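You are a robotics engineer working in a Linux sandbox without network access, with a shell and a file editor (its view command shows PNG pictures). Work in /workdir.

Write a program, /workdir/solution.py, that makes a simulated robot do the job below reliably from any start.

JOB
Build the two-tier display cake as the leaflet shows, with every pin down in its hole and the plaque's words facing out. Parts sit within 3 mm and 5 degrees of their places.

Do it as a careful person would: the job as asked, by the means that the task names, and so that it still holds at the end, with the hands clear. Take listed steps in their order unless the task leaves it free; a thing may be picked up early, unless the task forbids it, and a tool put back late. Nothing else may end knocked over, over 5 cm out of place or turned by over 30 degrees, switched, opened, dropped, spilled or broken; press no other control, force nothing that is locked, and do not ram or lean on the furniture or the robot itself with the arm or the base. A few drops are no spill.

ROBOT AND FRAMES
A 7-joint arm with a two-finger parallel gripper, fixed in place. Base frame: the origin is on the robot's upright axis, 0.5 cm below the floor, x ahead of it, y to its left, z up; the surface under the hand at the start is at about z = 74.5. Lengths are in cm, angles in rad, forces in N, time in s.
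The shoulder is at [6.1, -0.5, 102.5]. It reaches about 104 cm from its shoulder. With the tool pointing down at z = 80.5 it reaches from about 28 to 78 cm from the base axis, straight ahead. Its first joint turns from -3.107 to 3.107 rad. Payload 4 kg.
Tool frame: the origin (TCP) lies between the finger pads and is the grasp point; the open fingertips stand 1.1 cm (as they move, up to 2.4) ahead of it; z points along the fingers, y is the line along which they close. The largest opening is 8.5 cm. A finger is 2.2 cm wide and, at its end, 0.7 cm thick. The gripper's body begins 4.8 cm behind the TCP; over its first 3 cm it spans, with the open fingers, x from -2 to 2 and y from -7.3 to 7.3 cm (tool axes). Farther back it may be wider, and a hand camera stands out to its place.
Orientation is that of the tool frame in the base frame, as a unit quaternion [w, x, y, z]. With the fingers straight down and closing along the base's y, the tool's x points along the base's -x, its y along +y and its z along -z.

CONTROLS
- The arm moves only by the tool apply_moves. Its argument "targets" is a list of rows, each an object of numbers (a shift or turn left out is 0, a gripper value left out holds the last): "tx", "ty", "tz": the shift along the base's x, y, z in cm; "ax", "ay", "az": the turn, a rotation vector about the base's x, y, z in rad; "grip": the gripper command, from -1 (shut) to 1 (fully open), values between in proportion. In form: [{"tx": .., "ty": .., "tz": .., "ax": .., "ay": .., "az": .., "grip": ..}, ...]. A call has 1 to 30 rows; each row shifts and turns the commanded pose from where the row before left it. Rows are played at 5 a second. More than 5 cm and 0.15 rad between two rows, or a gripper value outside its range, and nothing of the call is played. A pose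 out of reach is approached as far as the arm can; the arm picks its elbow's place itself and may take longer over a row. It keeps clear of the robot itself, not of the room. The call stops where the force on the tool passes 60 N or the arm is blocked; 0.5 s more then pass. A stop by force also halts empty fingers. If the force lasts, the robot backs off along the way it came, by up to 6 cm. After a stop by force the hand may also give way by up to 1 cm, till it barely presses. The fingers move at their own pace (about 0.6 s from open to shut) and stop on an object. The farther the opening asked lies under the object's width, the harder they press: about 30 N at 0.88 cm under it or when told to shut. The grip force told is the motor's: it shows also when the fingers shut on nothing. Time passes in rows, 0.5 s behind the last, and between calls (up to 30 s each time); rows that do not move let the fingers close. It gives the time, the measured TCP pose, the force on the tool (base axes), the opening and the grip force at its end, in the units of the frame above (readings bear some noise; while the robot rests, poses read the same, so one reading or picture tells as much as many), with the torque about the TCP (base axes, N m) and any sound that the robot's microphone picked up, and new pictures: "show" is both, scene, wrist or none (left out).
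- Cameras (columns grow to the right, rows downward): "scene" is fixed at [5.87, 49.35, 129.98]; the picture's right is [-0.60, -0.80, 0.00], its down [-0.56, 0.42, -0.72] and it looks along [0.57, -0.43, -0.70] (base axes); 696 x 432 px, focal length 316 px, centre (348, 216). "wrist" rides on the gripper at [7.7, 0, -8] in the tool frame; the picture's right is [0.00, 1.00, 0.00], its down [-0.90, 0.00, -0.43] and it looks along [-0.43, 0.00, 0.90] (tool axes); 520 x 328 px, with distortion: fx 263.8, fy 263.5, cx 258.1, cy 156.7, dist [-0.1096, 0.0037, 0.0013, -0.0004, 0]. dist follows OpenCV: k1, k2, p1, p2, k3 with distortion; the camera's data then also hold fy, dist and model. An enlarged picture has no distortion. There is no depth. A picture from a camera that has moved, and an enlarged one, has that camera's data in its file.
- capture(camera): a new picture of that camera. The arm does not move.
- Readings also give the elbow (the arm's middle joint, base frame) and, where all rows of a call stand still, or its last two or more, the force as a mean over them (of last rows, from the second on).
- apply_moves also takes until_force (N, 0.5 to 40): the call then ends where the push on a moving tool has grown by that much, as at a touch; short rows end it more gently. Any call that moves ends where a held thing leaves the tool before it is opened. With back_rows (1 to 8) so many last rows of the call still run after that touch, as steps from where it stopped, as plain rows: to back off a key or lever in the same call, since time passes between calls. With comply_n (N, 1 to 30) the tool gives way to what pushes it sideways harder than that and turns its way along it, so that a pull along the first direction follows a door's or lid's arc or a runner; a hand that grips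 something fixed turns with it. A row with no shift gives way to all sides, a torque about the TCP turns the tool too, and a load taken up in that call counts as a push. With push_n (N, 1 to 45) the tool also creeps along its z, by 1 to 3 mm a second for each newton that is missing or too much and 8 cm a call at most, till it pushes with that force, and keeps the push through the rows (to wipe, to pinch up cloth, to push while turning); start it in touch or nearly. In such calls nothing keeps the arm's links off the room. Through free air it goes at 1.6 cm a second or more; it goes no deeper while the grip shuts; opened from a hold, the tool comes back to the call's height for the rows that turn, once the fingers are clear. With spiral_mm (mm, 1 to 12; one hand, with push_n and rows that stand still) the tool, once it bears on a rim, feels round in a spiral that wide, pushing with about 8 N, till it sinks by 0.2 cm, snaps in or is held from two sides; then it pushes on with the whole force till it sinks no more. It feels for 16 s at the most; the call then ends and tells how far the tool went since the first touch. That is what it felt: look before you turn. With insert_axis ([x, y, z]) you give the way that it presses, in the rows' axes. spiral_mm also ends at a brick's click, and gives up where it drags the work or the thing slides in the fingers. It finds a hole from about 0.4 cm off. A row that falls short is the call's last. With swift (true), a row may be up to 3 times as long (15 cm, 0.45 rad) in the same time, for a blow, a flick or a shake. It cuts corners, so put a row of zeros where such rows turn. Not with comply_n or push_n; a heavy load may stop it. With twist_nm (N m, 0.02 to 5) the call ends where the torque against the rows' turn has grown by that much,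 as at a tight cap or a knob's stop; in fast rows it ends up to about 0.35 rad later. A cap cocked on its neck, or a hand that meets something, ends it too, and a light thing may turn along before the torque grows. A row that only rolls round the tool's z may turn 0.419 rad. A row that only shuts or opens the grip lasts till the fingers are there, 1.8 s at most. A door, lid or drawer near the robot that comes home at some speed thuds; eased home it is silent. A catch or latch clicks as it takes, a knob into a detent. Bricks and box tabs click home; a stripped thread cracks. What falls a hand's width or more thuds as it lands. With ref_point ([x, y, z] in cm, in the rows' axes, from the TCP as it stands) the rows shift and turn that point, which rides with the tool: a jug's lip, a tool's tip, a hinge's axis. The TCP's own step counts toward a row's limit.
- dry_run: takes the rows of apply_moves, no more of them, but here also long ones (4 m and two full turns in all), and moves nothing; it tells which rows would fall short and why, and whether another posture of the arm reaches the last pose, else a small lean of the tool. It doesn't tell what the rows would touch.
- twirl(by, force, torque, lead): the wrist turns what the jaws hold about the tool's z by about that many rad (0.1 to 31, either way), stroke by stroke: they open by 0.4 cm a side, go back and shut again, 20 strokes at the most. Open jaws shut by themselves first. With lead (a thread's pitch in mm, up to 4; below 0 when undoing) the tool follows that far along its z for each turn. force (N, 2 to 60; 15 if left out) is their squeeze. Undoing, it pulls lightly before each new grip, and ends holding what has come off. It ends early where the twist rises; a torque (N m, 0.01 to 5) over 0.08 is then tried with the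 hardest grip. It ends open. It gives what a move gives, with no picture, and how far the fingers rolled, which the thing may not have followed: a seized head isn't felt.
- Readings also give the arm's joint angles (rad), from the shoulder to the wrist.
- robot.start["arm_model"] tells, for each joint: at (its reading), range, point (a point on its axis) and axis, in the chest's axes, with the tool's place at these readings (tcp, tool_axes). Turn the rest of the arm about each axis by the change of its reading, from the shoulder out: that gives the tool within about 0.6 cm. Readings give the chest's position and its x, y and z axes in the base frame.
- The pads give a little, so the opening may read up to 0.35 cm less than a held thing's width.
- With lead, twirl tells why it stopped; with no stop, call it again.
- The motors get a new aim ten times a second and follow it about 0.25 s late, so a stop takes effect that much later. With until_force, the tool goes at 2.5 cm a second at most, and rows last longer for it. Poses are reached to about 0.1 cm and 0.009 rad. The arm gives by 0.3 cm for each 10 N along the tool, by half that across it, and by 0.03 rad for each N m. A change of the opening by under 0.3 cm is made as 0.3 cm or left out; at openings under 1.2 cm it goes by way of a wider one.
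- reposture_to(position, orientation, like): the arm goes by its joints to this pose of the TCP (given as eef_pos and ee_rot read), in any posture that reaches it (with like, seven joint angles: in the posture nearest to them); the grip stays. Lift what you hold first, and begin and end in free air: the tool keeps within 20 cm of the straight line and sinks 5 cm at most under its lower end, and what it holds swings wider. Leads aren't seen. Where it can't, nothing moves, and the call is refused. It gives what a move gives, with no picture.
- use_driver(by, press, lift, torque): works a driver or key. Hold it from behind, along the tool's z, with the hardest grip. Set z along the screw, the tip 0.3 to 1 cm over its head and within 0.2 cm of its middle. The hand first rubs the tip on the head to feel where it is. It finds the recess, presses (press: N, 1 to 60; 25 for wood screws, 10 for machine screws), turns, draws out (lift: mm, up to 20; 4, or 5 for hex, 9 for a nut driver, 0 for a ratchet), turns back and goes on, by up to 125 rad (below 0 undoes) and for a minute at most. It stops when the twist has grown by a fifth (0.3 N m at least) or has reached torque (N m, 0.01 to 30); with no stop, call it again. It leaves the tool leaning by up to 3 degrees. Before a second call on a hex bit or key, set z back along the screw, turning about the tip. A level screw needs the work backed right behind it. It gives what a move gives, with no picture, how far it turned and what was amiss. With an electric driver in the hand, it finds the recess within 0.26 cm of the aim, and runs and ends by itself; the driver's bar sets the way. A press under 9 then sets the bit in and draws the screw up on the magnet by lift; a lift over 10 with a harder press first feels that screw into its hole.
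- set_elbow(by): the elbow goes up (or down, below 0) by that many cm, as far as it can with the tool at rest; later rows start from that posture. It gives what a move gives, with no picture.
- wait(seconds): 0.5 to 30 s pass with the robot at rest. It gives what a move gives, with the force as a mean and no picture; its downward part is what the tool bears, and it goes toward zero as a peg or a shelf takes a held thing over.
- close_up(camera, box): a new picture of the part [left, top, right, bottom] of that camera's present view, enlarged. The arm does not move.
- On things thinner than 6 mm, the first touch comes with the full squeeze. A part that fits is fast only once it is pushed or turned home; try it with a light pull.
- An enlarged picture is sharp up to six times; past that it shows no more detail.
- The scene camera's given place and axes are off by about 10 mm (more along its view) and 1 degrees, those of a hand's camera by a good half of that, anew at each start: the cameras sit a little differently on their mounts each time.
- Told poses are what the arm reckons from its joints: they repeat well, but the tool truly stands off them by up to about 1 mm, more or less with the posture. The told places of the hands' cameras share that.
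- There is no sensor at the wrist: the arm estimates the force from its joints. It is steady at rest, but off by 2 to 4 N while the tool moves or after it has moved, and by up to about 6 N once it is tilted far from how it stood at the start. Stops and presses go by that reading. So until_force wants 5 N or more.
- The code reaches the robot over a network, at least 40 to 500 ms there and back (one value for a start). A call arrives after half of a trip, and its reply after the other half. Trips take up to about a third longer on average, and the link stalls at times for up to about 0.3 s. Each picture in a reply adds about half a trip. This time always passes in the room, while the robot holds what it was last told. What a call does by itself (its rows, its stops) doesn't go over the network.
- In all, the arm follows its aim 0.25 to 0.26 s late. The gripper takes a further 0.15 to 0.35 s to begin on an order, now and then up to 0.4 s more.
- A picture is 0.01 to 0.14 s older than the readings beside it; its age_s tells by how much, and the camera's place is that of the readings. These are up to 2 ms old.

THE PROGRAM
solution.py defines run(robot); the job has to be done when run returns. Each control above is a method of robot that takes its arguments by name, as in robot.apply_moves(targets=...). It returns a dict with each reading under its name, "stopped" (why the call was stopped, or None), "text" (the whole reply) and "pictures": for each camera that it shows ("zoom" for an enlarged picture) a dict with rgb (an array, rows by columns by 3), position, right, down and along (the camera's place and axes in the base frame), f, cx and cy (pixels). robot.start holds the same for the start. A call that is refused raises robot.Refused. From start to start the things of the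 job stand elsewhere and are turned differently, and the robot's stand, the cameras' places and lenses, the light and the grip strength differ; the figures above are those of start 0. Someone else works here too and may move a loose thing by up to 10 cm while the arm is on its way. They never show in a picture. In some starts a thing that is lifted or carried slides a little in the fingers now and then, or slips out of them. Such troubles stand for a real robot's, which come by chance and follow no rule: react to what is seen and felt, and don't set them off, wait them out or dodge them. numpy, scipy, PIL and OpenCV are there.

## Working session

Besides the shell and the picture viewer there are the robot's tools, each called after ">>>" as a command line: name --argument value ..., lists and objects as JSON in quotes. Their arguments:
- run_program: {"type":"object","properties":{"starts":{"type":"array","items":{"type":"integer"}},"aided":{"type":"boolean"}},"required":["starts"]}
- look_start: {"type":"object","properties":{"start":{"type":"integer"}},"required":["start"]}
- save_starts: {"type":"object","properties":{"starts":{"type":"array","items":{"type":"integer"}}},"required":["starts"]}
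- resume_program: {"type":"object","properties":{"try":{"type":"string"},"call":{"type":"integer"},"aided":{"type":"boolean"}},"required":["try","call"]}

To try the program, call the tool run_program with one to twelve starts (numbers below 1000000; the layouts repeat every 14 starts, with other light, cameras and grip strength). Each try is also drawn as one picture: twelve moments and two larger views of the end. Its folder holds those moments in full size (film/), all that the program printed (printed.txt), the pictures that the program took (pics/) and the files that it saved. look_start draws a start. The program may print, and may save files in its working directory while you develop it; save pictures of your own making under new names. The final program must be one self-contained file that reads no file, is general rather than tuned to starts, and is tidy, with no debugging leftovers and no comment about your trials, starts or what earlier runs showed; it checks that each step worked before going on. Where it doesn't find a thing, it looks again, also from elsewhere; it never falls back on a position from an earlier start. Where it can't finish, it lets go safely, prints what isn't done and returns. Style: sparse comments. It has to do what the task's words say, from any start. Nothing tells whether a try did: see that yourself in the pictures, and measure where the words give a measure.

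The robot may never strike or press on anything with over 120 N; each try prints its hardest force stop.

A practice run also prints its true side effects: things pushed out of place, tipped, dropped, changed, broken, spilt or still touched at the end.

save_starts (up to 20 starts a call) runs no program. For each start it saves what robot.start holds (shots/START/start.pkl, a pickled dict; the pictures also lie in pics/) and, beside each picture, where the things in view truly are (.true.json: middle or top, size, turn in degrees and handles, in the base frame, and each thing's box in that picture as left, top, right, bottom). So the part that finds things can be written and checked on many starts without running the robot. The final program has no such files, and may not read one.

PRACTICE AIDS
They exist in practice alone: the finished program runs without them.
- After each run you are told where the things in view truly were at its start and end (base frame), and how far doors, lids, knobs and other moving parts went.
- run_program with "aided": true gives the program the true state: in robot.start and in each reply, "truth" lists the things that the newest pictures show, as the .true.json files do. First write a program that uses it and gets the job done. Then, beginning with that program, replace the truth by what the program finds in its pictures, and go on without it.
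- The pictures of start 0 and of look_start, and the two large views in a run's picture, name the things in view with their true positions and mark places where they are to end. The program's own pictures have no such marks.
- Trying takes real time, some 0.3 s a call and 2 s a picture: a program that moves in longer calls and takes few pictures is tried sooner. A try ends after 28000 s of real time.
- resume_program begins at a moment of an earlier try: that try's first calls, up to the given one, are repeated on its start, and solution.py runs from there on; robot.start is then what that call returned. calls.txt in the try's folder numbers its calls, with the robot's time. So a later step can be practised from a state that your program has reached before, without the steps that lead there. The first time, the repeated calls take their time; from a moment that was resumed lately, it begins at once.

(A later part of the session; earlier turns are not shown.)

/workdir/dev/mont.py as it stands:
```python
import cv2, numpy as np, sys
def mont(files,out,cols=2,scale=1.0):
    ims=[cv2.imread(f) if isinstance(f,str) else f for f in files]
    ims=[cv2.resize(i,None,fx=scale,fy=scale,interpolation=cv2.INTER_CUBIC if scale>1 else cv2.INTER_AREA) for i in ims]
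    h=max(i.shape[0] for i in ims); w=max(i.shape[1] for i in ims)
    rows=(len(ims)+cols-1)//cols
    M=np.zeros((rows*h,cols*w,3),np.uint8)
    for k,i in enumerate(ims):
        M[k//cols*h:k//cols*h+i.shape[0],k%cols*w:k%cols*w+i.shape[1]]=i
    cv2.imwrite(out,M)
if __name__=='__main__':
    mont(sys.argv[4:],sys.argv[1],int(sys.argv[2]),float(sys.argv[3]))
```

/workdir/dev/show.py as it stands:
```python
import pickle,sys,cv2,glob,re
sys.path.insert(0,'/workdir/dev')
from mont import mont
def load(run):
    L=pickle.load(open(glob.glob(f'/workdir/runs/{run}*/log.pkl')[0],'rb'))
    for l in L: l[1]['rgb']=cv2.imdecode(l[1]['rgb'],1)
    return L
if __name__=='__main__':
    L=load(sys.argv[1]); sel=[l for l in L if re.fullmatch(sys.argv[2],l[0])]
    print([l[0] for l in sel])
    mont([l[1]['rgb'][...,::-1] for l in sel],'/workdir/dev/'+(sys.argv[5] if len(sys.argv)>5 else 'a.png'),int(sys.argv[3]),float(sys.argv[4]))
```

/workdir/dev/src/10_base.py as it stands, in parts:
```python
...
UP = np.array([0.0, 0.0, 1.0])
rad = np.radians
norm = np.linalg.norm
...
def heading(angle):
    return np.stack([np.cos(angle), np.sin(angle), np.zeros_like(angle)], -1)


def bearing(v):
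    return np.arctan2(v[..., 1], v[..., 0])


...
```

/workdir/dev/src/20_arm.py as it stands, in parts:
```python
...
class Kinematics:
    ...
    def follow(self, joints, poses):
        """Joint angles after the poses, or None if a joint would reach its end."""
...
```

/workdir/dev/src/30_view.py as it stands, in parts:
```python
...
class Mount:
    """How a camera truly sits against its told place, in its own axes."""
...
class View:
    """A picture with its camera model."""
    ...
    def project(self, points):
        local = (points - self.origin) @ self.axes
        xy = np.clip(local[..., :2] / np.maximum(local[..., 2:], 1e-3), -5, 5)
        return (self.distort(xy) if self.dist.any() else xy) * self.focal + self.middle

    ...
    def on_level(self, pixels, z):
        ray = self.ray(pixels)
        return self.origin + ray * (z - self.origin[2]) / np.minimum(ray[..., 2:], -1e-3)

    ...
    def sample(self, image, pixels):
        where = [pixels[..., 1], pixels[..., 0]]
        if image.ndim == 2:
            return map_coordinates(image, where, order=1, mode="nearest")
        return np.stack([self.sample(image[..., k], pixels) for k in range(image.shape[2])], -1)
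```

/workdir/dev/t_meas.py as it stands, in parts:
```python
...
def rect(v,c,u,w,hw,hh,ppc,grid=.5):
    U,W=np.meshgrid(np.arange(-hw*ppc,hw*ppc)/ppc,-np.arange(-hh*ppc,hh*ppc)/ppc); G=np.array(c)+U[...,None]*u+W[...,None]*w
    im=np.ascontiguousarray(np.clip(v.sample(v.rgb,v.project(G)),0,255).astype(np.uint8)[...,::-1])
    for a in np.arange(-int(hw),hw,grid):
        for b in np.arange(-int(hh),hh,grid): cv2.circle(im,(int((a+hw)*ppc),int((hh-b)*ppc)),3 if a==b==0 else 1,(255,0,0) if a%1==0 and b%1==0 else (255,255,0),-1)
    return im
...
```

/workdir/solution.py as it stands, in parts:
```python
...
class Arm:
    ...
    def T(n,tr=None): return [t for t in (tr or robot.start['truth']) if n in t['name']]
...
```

View /workdir/dev/a.png

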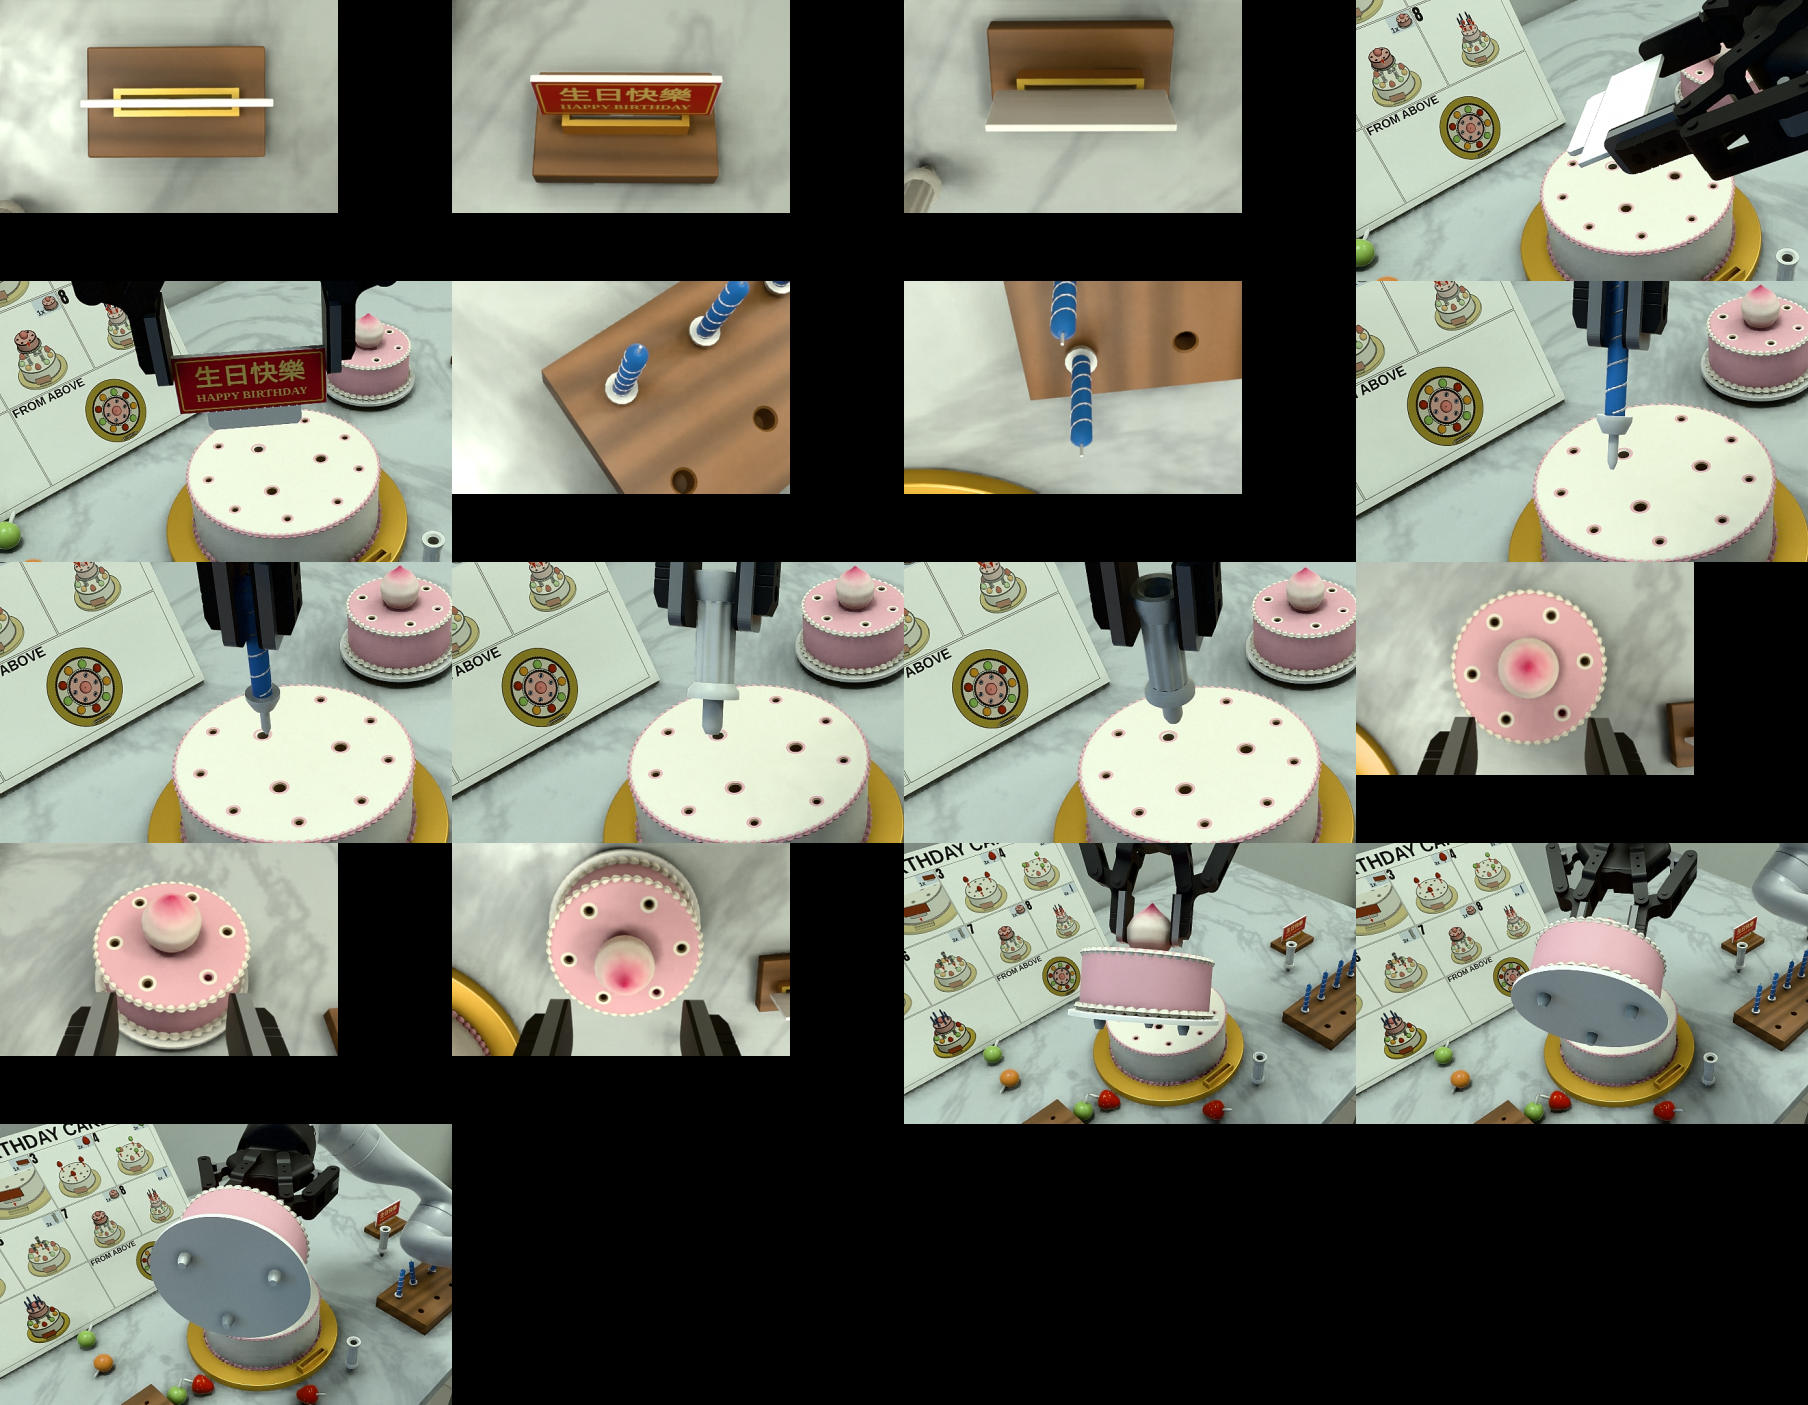

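View /workdir/dev/b.png

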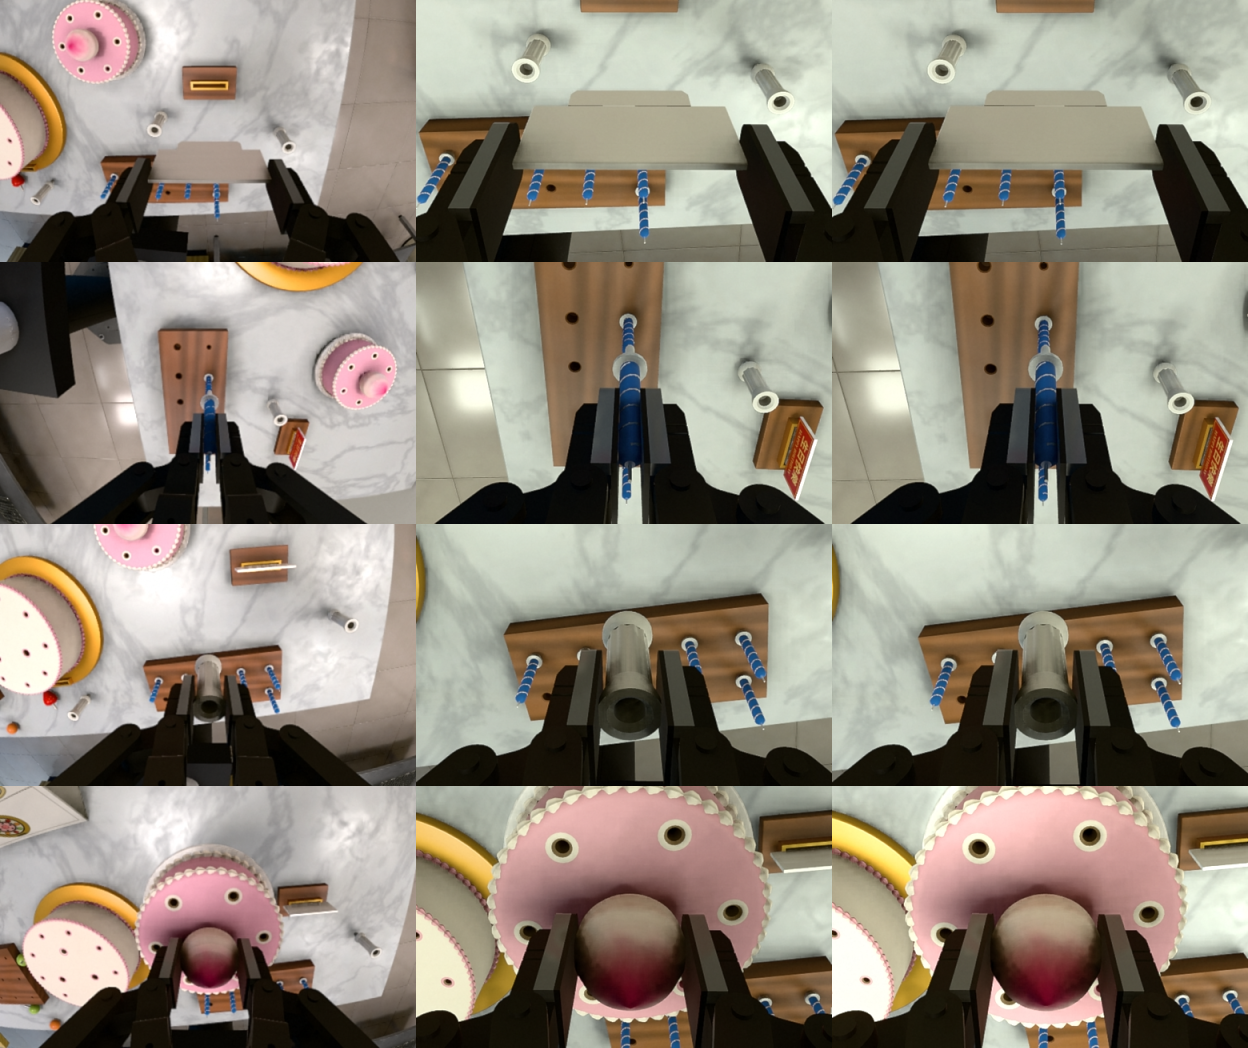

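```bash
cd /workdir
cat > dev/t_meas2.py <<'E'
from t_meas import *
M=Mount(); M.set(np.load('dev/cal15.npy')[:6]); L=load('009_start15')
h=heading(rad(-82.)); ax=h*np.cos(rad(20.))+UP*np.sin(rad(20.))
ims=[rect(View(L[0][1],M),[7.9,-63.8,74.85],heading(rad(35.)),heading(rad(125.)),3.5,1.5,100),rect(View(L[4][1],M),[49.8,5.4,75.1],ax,np.cross(UP,h),3.5,1.5,100)]
M=Mount(); x=np.load('dev/cal14.npy'); M.set(x[:6]); zt=x[8]-7.8; print(zt); L=load('010_start14'); T=lambda t:[l for l in L if l[0]==t]
l=T('cand')[2]; ims.append(rect(View(l[1],Mount()),l[2]+l[3][:,2]*3.5,l[3][:,2],l[3][:,1],5,15/7,70))
l=T('plq')[4]; ims.append(rect(View(l[1],Mount()),l[2]+l[3][:,2]*3.3,l[3][:,1],-l[3][:,2],5,15/7,70))
ims.append(rect(View(T('plq')[1][1],M),[61.18,-14.2,zt+4],heading(rad(-84.6)),UP,5,15/7,70))
ims.append(rect(View(T('cand')[1][1],M),[43.2,1.2,zt+5],UP,X,5,15/7,70))
mont(ims,'dev/a.png',2,1)
# small cake holes
V=[View(l[1],M) for l in T('small')[:3]]; obs=[]
for v in V:
    g=v.rgb[...,0]; n,lab,st,cen=cv2.connectedComponentsWithStats((g<150).astype(np.uint8))
    for i in range(1,n):
        P=v.on_level(cen[i],zt+6)-[66.4,1.1,0]
        if 100<st[i,4]<600 and 3<norm(P[:2])<4.3: obs.append((v,cen[i],round((np.degrees(bearing(P))+143)/60)))
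r=least_squares(lambda x:np.concatenate([v.project(x[:3]+x[3]*heading(x[4]+k*np.pi/3))-c for v,c,k in obs]),[66.4,1.1,zt+6,3.6,rad(-143)],loss='cauchy'); print(len(obs),r.x[:4]-[0,0,zt,0],np.degrees(r.x[4]),np.median(abs(r.fun)))
A=np.linspace(0,2*np.pi,1440,endpoint=False)
for v in V:
  for rr in (4.6,4.75,4.9,5.05,5.2):
    g=v.sample(v.rgb[...,1],v.project(r.x[:3]+[0,0,.1]+rr*heading(A+r.x[4]))); F=np.fft.rfft(g)/720; k=20+np.argmax(abs(F[20:100])); print(rr,k,abs(F[k]).round(1),np.degrees(np.angle(F[k])).round(),end=' | ')
  print()
# pins
l=T('small')[5]; v=View(l[1],Mount()); R=l[3]; c=l[2]+R[:,2]*8.1
print('holes in tool frame',(-np.degrees(r.x[4]))%60)
im2=[rect(v,c,R[:,0],R[:,1],7,7,30,1)]
l=T('small')[3]; v=View(l[1],Mount()); R=l[3]; im2.append(rect(v,l[2]+R[:,2]*4,R[:,1],-R[:,2],7,7,30,1))
im2.append(rect(V[0],r.x[:3],X,Y,7,7,30,1))
a=cv2.imread('dev/a.png'); b=np.hstack(im2); cv2.imwrite('dev/a.png',np.vstack([a,np.pad(b,((0,0),(0,a.shape[1]-b.shape[1]),(0,0)))]))
E
PYTHONPATH=dev python3 dev/t_meas2.py
```

```text
Traceback (most recent call last):
  File "/workdir/dev/t_meas2.py", line 1, in <module>
    from t_meas import *
  File "/workdir/dev/t_meas.py", line 2, in <module>
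    from show import load
  File "/workdir/dev/show.py", line 1, in <module>
    import pickle,sys,cv2,glob,re
ModuleNotFoundError: No module named 'cv2'
```

View /workdir/dev/a.png

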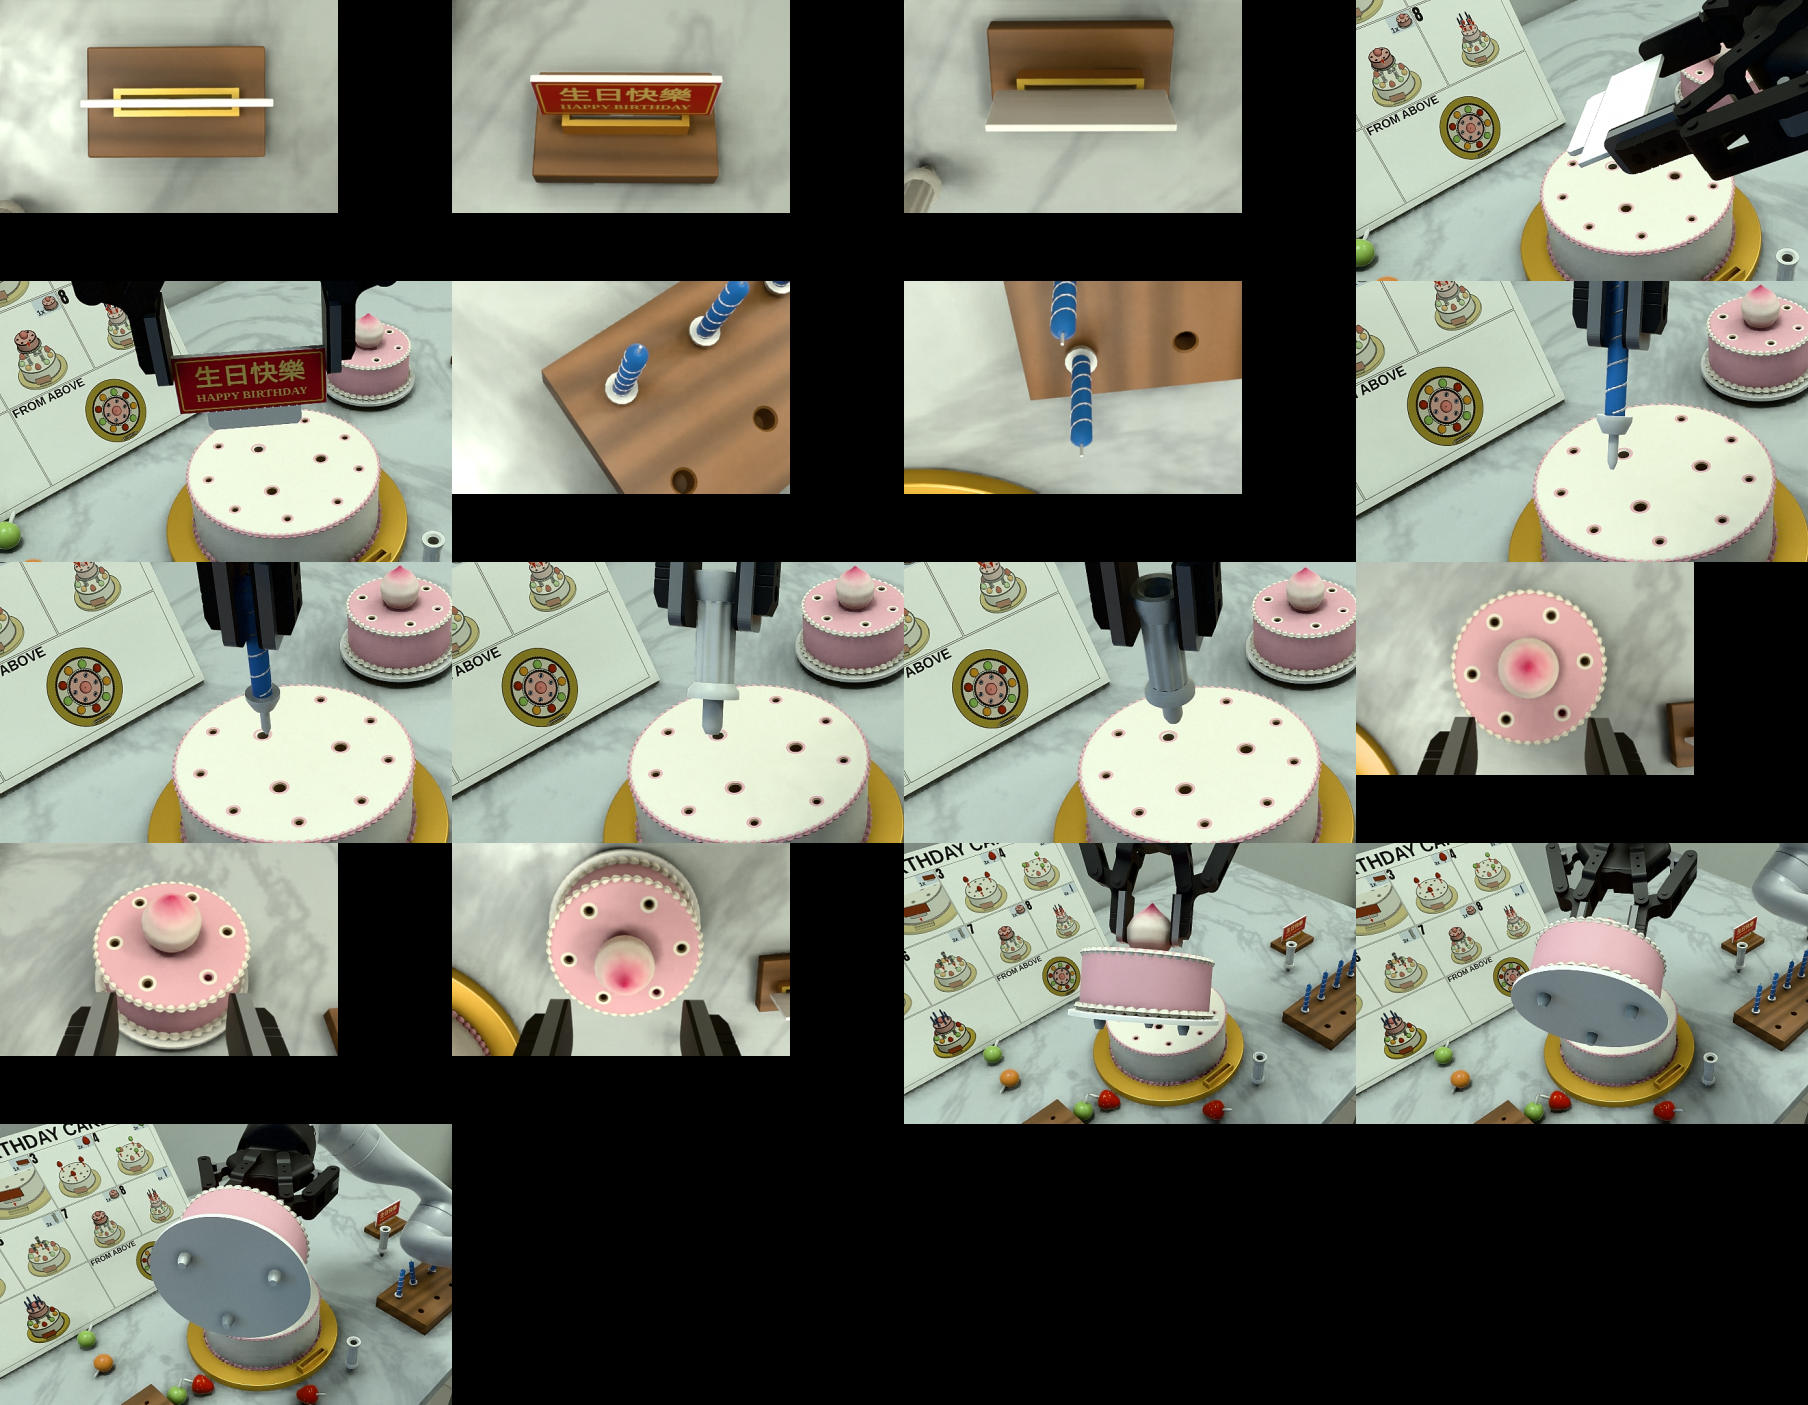

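```bash
cd /workdir; ls dev dev/src runs; rm -f dev/a.png; python3 dev/t_meas2.py
```

```text
dev:
a.png
b.png
cal14.npy
cal15.npy
cal17.npy
cal18.npy
cal20.npy
mont.py
show.py
src
t_cal.py
t_kin.py
t_leaf.py
t_meas.py
t_meas2.py
x_base.py
x_dev.py

dev/src:
10_base.py
20_arm.py
30_view.py

runs:
002_start11
003_start0
005_start0
006_start3
007_start3
008_start14
008_start15
008_start16
008_start17
008_start18
008_start19
008_start20
009_start14
009_start15
010_start14
74.74938987665134
16 [66.35559779  1.14667214  5.88119259  3.70611511] -143.09680036869094 0.302884739049631
4.6 28 0.3 42.0 | 4.75 48 11.4 -16.0 | 4.9 48 21.6 9.0 | 5.05 48 22.9 -4.0 | 5.2 23 6.7 -87.0 | 
4.6 41 0.2 104.0 | 4.75 47 7.6 125.0 | 4.9 48 19.8 -4.0 | 5.05 49 12.9 63.0 | 5.2 50 11.8 92.0 | 
4.6 47 0.6 -55.0 | 4.75 47 10.8 -44.0 | 4.9 48 22.8 13.0 | 5.05 49 14.1 -114.0 | 5.2 50 13.5 90.0 | 
holes in tool frame 23.096800368690936
```

```bash
cd /workdir; cat dev/src/10_base.py dev/src/20_arm.py dev/src/30_view.py dev/x_dev.py dev/show.py
```

```text
"""Builds the two-tier display cake. Lengths in cm, angles in rad, base frame unless named."""
import cv2
import numpy as np
from scipy.ndimage import map_coordinates
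from scipy.optimize import least_squares
from scipy.spatial.transform import Rotation

UP = np.array([0.0, 0.0, 1.0])
rad = np.radians
norm = np.linalg.norm


class Setback(Exception):
    """A step did not work and may be tried again."""


# ---------------------------------------------------------------- geometry

def unit(v):
    v = np.asarray(v, float)
    return v / np.maximum(norm(v, axis=-1, keepdims=True), 1e-9)


def rot(vector):
    return Rotation.from_rotvec(vector).as_matrix()


def rotvec(matrix):
    return Rotation.from_matrix(matrix).as_rotvec()


def rot_z(angle):
    return rot(np.multiply.outer(angle, UP))


def heading(angle):
    return np.stack([np.cos(angle), np.sin(angle), np.zeros_like(angle)], -1)


def bearing(v):
    return np.arctan2(v[..., 1], v[..., 0])


def wrap(angle, period=2 * np.pi):
    return (angle + period / 2) % period - period / 2


def angle_between(a, b):
    return np.arccos(np.clip(np.sum(unit(a) * unit(b), -1), -1, 1))


def swing(a, b):
    """Rotation vector of the shortest turn from direction a to direction b."""
    return unit(np.cross(a, b) + [1e-8, 0, 0]) * angle_between(a, b)[..., None]


def at_height(point, z):
    return np.array([point[0], point[1], z])


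def flat_distance(a, b):
    return norm((np.asarray(a) - b)[..., :2], axis=-1)


# ---------------------------------------------------------------- arm

TOOL_DOWN = np.diag([1.0, -1.0, -1.0])
FULL_OPENING = 8.5


class Kinematics:
    """Predicts what the arm can reach and how its joints follow a path."""

    def __init__(self, start):
        model = start["arm_model"]
        origin, axes = np.array(start["chest position"]), np.array(start["chest axes"])
        self.zero = np.array(model["at"])
        self.limits = np.array(model["range"])
        self.points = origin + np.array(model["point"]) @ axes
        self.axes = unit(np.array(model["axis"]) @ axes)
        self.tcp = origin + np.array(model["tcp"]) @ axes
        self.tool = (np.array(model["tool_axes"]) @ axes).T
        self.shoulder = at_height(self.points[0], self.points[1, 2])
        self.upper = norm(self.points[3] - self.points[1])
        self.fore = norm(self.points[5] - self.points[3])
        self.hand = norm(self.tcp - self.points[5])

    def forward(self, joints):
        turn, shift, points, axes = np.eye(3), np.zeros(3), [], []
        for point, axis, step in zip(self.points, self.axes, rot(self.axes * (joints - self.zero)[:, None])):
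            points.append(turn @ point + shift)
            axes.append(turn @ axis)
            shift = shift + turn @ (point - step @ point)
            turn = turn @ step
        return turn @ self.tcp + shift, turn @ self.tool, np.array(points), np.array(axes)

    def follow(self, joints, poses):
        """Joint angles after the poses, or None if a joint would reach its end."""
        for position, turn in poses:
            for _ in range(3):
                p, R, points, axes = self.forward(joints)
                J = np.vstack([np.cross(axes, p - points).T / 100, axes.T])
                error = np.r_[(position - p) / 100, rotvec(turn @ R.T)]
                joints = joints + J.T @ np.linalg.solve(J @ J.T + 1e-5 * np.eye(6), error)
            slack = np.minimum(joints - self.limits[:, 0], self.limits[:, 1] - joints)
            if slack.min() < 0.02 or norm(error) > 0.004 or joints[5] < 0.1:
                return None
        return joints

    def slack(self, p, R):
        """How far poses lie inside the elbow-up working range; below 0 they are outside."""
        z, x = R[..., 2], R[..., 0]
        span = p - self.hand * z - self.shoulder
        length = norm(span, axis=-1)
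        along = span / length[..., None]
        above = unit(UP - along * along[..., 2:])
        cos = np.clip((self.upper ** 2 + length ** 2 - self.fore ** 2) / (2 * self.upper * length), -1, 1)
        elbow = self.upper * (along * cos[..., None] + above * np.sqrt(1 - cos ** 2)[..., None])
        forearm = unit(span - elbow)
        hinge = unit(np.cross(forearm, z))
        bend = angle_between(forearm, z)
        forearm_roll = angle_between(hinge, np.cross(UP, along))
        hand_roll = angle_between(x, np.cross(z, hinge))
        return np.min([(self.upper + self.fore - 1.0 - length) / 15, (length - 27) / 15,
                       (norm(span[..., :2], axis=-1) - 20) / 15, bend - 0.3, self.limits[5, 1] - 0.08 - bend,
                       2.3 - forearm_roll, 2.8 - hand_roll], axis=0)

    def split(self, p, R):
        """A pose as azimuth, radius, height, lean (two values) and twist about the tool."""
        azimuth = bearing(p - self.shoulder)
        local = rot_z(-azimuth) @ R
        lean = swing(-UP, local[:, 2])
        twist = bearing((rot(-lean) @ local)[:, 0])
        return np.array([azimuth, flat_distance(p, self.shoulder), p[2], lean[0], lean[1], twist])

    def join(self, values):
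        azimuth, radius, z, lean_x, lean_y, twist = values
        return (at_height(self.shoulder + radius * heading(azimuth), z),
                rot_z(azimuth) @ rot([lean_x, lean_y, 0]) @ rot_z(twist) @ TOOL_DOWN)

    def arc(self, a, b):
        """Poses from one split pose to another, one for each row."""
        change = np.abs(b - a)
        length = norm([change[0] * max(a[1], b[1]), change[1], change[2]])
        count = int(max(length / 4.0, (change[0] + norm(change[3:5]) + change[5]) / 0.14)) + 1
        return [self.join(a + (b - a) * k / count) for k in range(1, count + 1)]


def line(start, end, step=3.0):
    """Poses on the straight way between two poses, one for each row."""
    shift, turn = end[0] - start[0], rotvec(end[1] @ start[1].T)
    count = int(max(norm(shift) / step, norm(turn) / 0.13)) + 1
    return [(start[0] + shift * k / count, rot(turn * k / count) @ start[1]) for k in range(1, count + 1)]


class Arm:
    """Plays poses on the robot and keeps its latest readings."""

    def __init__(self, robot):
        self.robot = robot
        self.kin = Kinematics(robot.start)
        self.note(robot.start)

    def note(self, reply):
        w, x, y, z = reply["ee_rot"]
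        self.p = np.array(reply["eef_pos"], float)
        self.R = Rotation.from_quat([x, y, z, w]).as_matrix()
        self.joints = np.array(reply["joint angles"], float)
        self.force = np.array(reply["ft_force"], float)
        self.opening = reply["gripper_width"]
        self.stopped = reply["stopped"]

    @property
    def pose(self):
        return self.p, self.R

    def split_pose(self):
        values = self.kin.split(*self.pose)
        if abs(values[5]) > 2.0 and abs(self.joints[6]) > 2.0 and values[5] * self.joints[6] < 0:
            values[5] += 2 * np.pi * np.sign(self.joints[6])
        return values

    def play(self, poses, **options):
        """Moves through the poses; false if the robot stopped on the way."""
        for first in range(0, len(poses), 28):
            chunk = line(self.pose, poses[first], 4.5) + poses[first + 1:first + 28]
            rows = [dict(zip(("tx", "ty", "tz", "ax", "ay", "az"), np.r_[p - p0, rotvec(R @ R0.T)].tolist()))
                    for (p0, R0), (p, R) in zip([self.pose] + chunk, chunk)]
            self.note(self.robot.apply_moves(targets=rows[:30], **options))
            if self.stopped or norm(self.p - chunk[-1][0]) > 1.0:
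                return False
        return True

    def slide(self, p, R=None, step=3.0, **options):
        return self.play(line(self.pose, (p, self.R if R is None else R), step), **options)

    def set_opening(self, width):
        grip = float(np.clip(2 * width / FULL_OPENING - 1, -1, 1))
        self.note(self.robot.apply_moves(targets=[{"grip": grip}] * 3))

    def raise_elbow(self):
        self.note(self.robot.set_elbow(by=20))


# ---------------------------------------------------------------- pictures

CAMERA_PLACE = np.array([7.75, 0.0, -8.12])
CAMERA_AXES = np.array([[0, 1, 0], [-0.9028, 0, -0.43], [-0.43, 0, 0.9028]]).T


class Mount:
    """How a camera truly sits against its told place, in its own axes."""

    def __init__(self):
        self.set(np.zeros(6))

    def set(self, values):
        self.values, self.shift, self.turn = values, values[:3], rot(values[3:])


class View:
    """A picture with its camera model."""

    def __init__(self, picture, mount, gains=1.0, hand=None):
        self.picture, self.mount, self.hand = picture, mount, hand
        self.told_axes = np.array([picture["right"], picture["down"], picture["along"]], float).T
        self.focal = np.array([picture["f"], picture.get("fy") or picture["f"]])
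        self.middle = np.array([picture["cx"], picture["cy"]]) - 0.5
        self.dist = np.array(picture["dist"], float) if "dist" in picture else np.zeros(5)
        self.size = np.array(picture["rgb"].shape[1::-1])
        self.balance(gains)

    def balance(self, gains):
        self.rgb = cv2.GaussianBlur((self.picture["rgb"] * gains).astype(np.float32), (0, 0), 0.7)

    @property
    def origin(self):
        return self.picture["position"] + self.told_axes @ self.mount.shift

    @property
    def axes(self):
        return self.told_axes @ self.mount.turn

    def distort(self, xy):
        k1, k2, p1, p2, k3 = self.dist
        x, y = xy[..., 0], xy[..., 1]
        r2 = np.minimum(x * x + y * y, 2.6)
        scale = 1 + r2 * (k1 + r2 * (k2 + r2 * k3))
        return np.stack([x * scale + 2 * p1 * x * y + p2 * (r2 + 2 * x * x),
                         y * scale + 2 * p2 * x * y + p1 * (r2 + 2 * y * y)], -1)

    def project(self, points):
        local = (points - self.origin) @ self.axes
        xy = np.clip(local[..., :2] / np.maximum(local[..., 2:], 1e-3), -5, 5)
        return (self.distort(xy) if self.dist.any() else xy) * self.focal + self.middle

    def ray(self, pixels):
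        seen = (np.asarray(pixels, float) - self.middle) / self.focal
        xy = seen
        for _ in range(15):
            xy = xy + seen - self.distort(xy)
        return unit(np.concatenate([xy, np.ones_like(xy[..., :1])], -1) @ self.axes.T)

    def on_level(self, pixels, z):
        ray = self.ray(pixels)
        return self.origin + ray * (z - self.origin[2]) / np.minimum(ray[..., 2:], -1e-3)

    def scale(self, point):
        """Pixels to the cm at a point."""
        return self.focal[0] / max((point - self.origin) @ self.axes[:, 2], 1.0)

    def within(self, pixels, margin=2):
        return np.all((pixels >= margin) & (pixels <= self.size - 1 - margin), -1)

    def sample(self, image, pixels):
        where = [pixels[..., 1], pixels[..., 0]]
        if image.ndim == 2:
            return map_coordinates(image, where, order=1, mode="nearest")
        return np.stack([self.sample(image[..., k], pixels) for k in range(image.shape[2])], -1)


import pickle, time
LOG=[]
def keep(tag,p,arm,extra=None):
    q=dict(p); q['rgb']=cv2.imencode('.png',p['rgb'])[1]; LOG.append((tag,q,arm.p,arm.R,arm.opening,extra))
def xcap(arm,tag,cam='wrist'):
    r=arm.robot.capture(camera=cam); keep(tag,r['pictures'][cam],arm,r.get('truth')); return r['pictures'][cam]
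def xzoom(arm,tag,P,k,cam='wrist'):
    if cam=='wrist':
        d=arm.R.T@(P-arm.p)-[7.75,0,-8.12]; z=d@[-.43,0,.903]; u=258+264*d[1]/z; v=157+264*(d@[-.903,0,-.43])/z; W,H=520,328
    else:
        c=arm.robot.start['pictures']['scene']; d=np.array(P)-c['position']; z=d@c['along']
        u=c['cx']+c['f']*d@c['right']/z; v=c['cy']+c['f']*d@c['down']/z; W,H=696,432
    w,h=W/2/k/1.1,H/2/k/1.1; u=np.clip(u,w,W-w); v=np.clip(v,h,H-h)
    r=arm.robot.close_up(camera=cam,box=np.clip([u-w,v-h,u+w,v+h],0,[W,H,W,H]).tolist()); keep(tag,r['pictures']['zoom'],arm,r.get('truth')); return r['pictures']['zoom']
def xgo(arm,p,R):
    ok=arm.play(arm.kin.arc(arm.split_pose(),arm.kin.split(np.array(p,float),R)))
    print('go',ok,np.round(p,1),np.round(arm.p-p,2),np.round(rotvec(arm.R@R.T),3),arm.joints.round(2),round(float(arm.kin.slack(np.array(p),R)),2),arm.stopped)
def ori(yaw,lean=0,side=0):
    return rot_z(rad(yaw))@rot([rad(side),-rad(lean),0])@TOOL_DOWN
def xlook(arm,P,d,R): xgo(arm,np.array(P)-R@(np.array([7.75,0,-8.12])+d*np.array([-.43,0,.903])),R)
def xsave(): pickle.dump(LOG,open('log.pkl','wb'))
import pickle,sys,cv2,glob,re
sys.path.insert(0,'/workdir/dev')
from mont import mont
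def load(run):
    L=pickle.load(open(glob.glob(f'/workdir/runs/{run}*/log.pkl')[0],'rb'))
    for l in L: l[1]['rgb']=cv2.imdecode(l[1]['rgb'],1)
    return L
if __name__=='__main__':
    L=load(sys.argv[1]); sel=[l for l in L if re.fullmatch(sys.argv[2],l[0])]
    print([l[0] for l in sel])
    mont([l[1]['rgb'][...,::-1] for l in sel],'/workdir/dev/'+(sys.argv[5] if len(sys.argv)>5 else 'a.png'),int(sys.argv[3]),float(sys.argv[4]))
```

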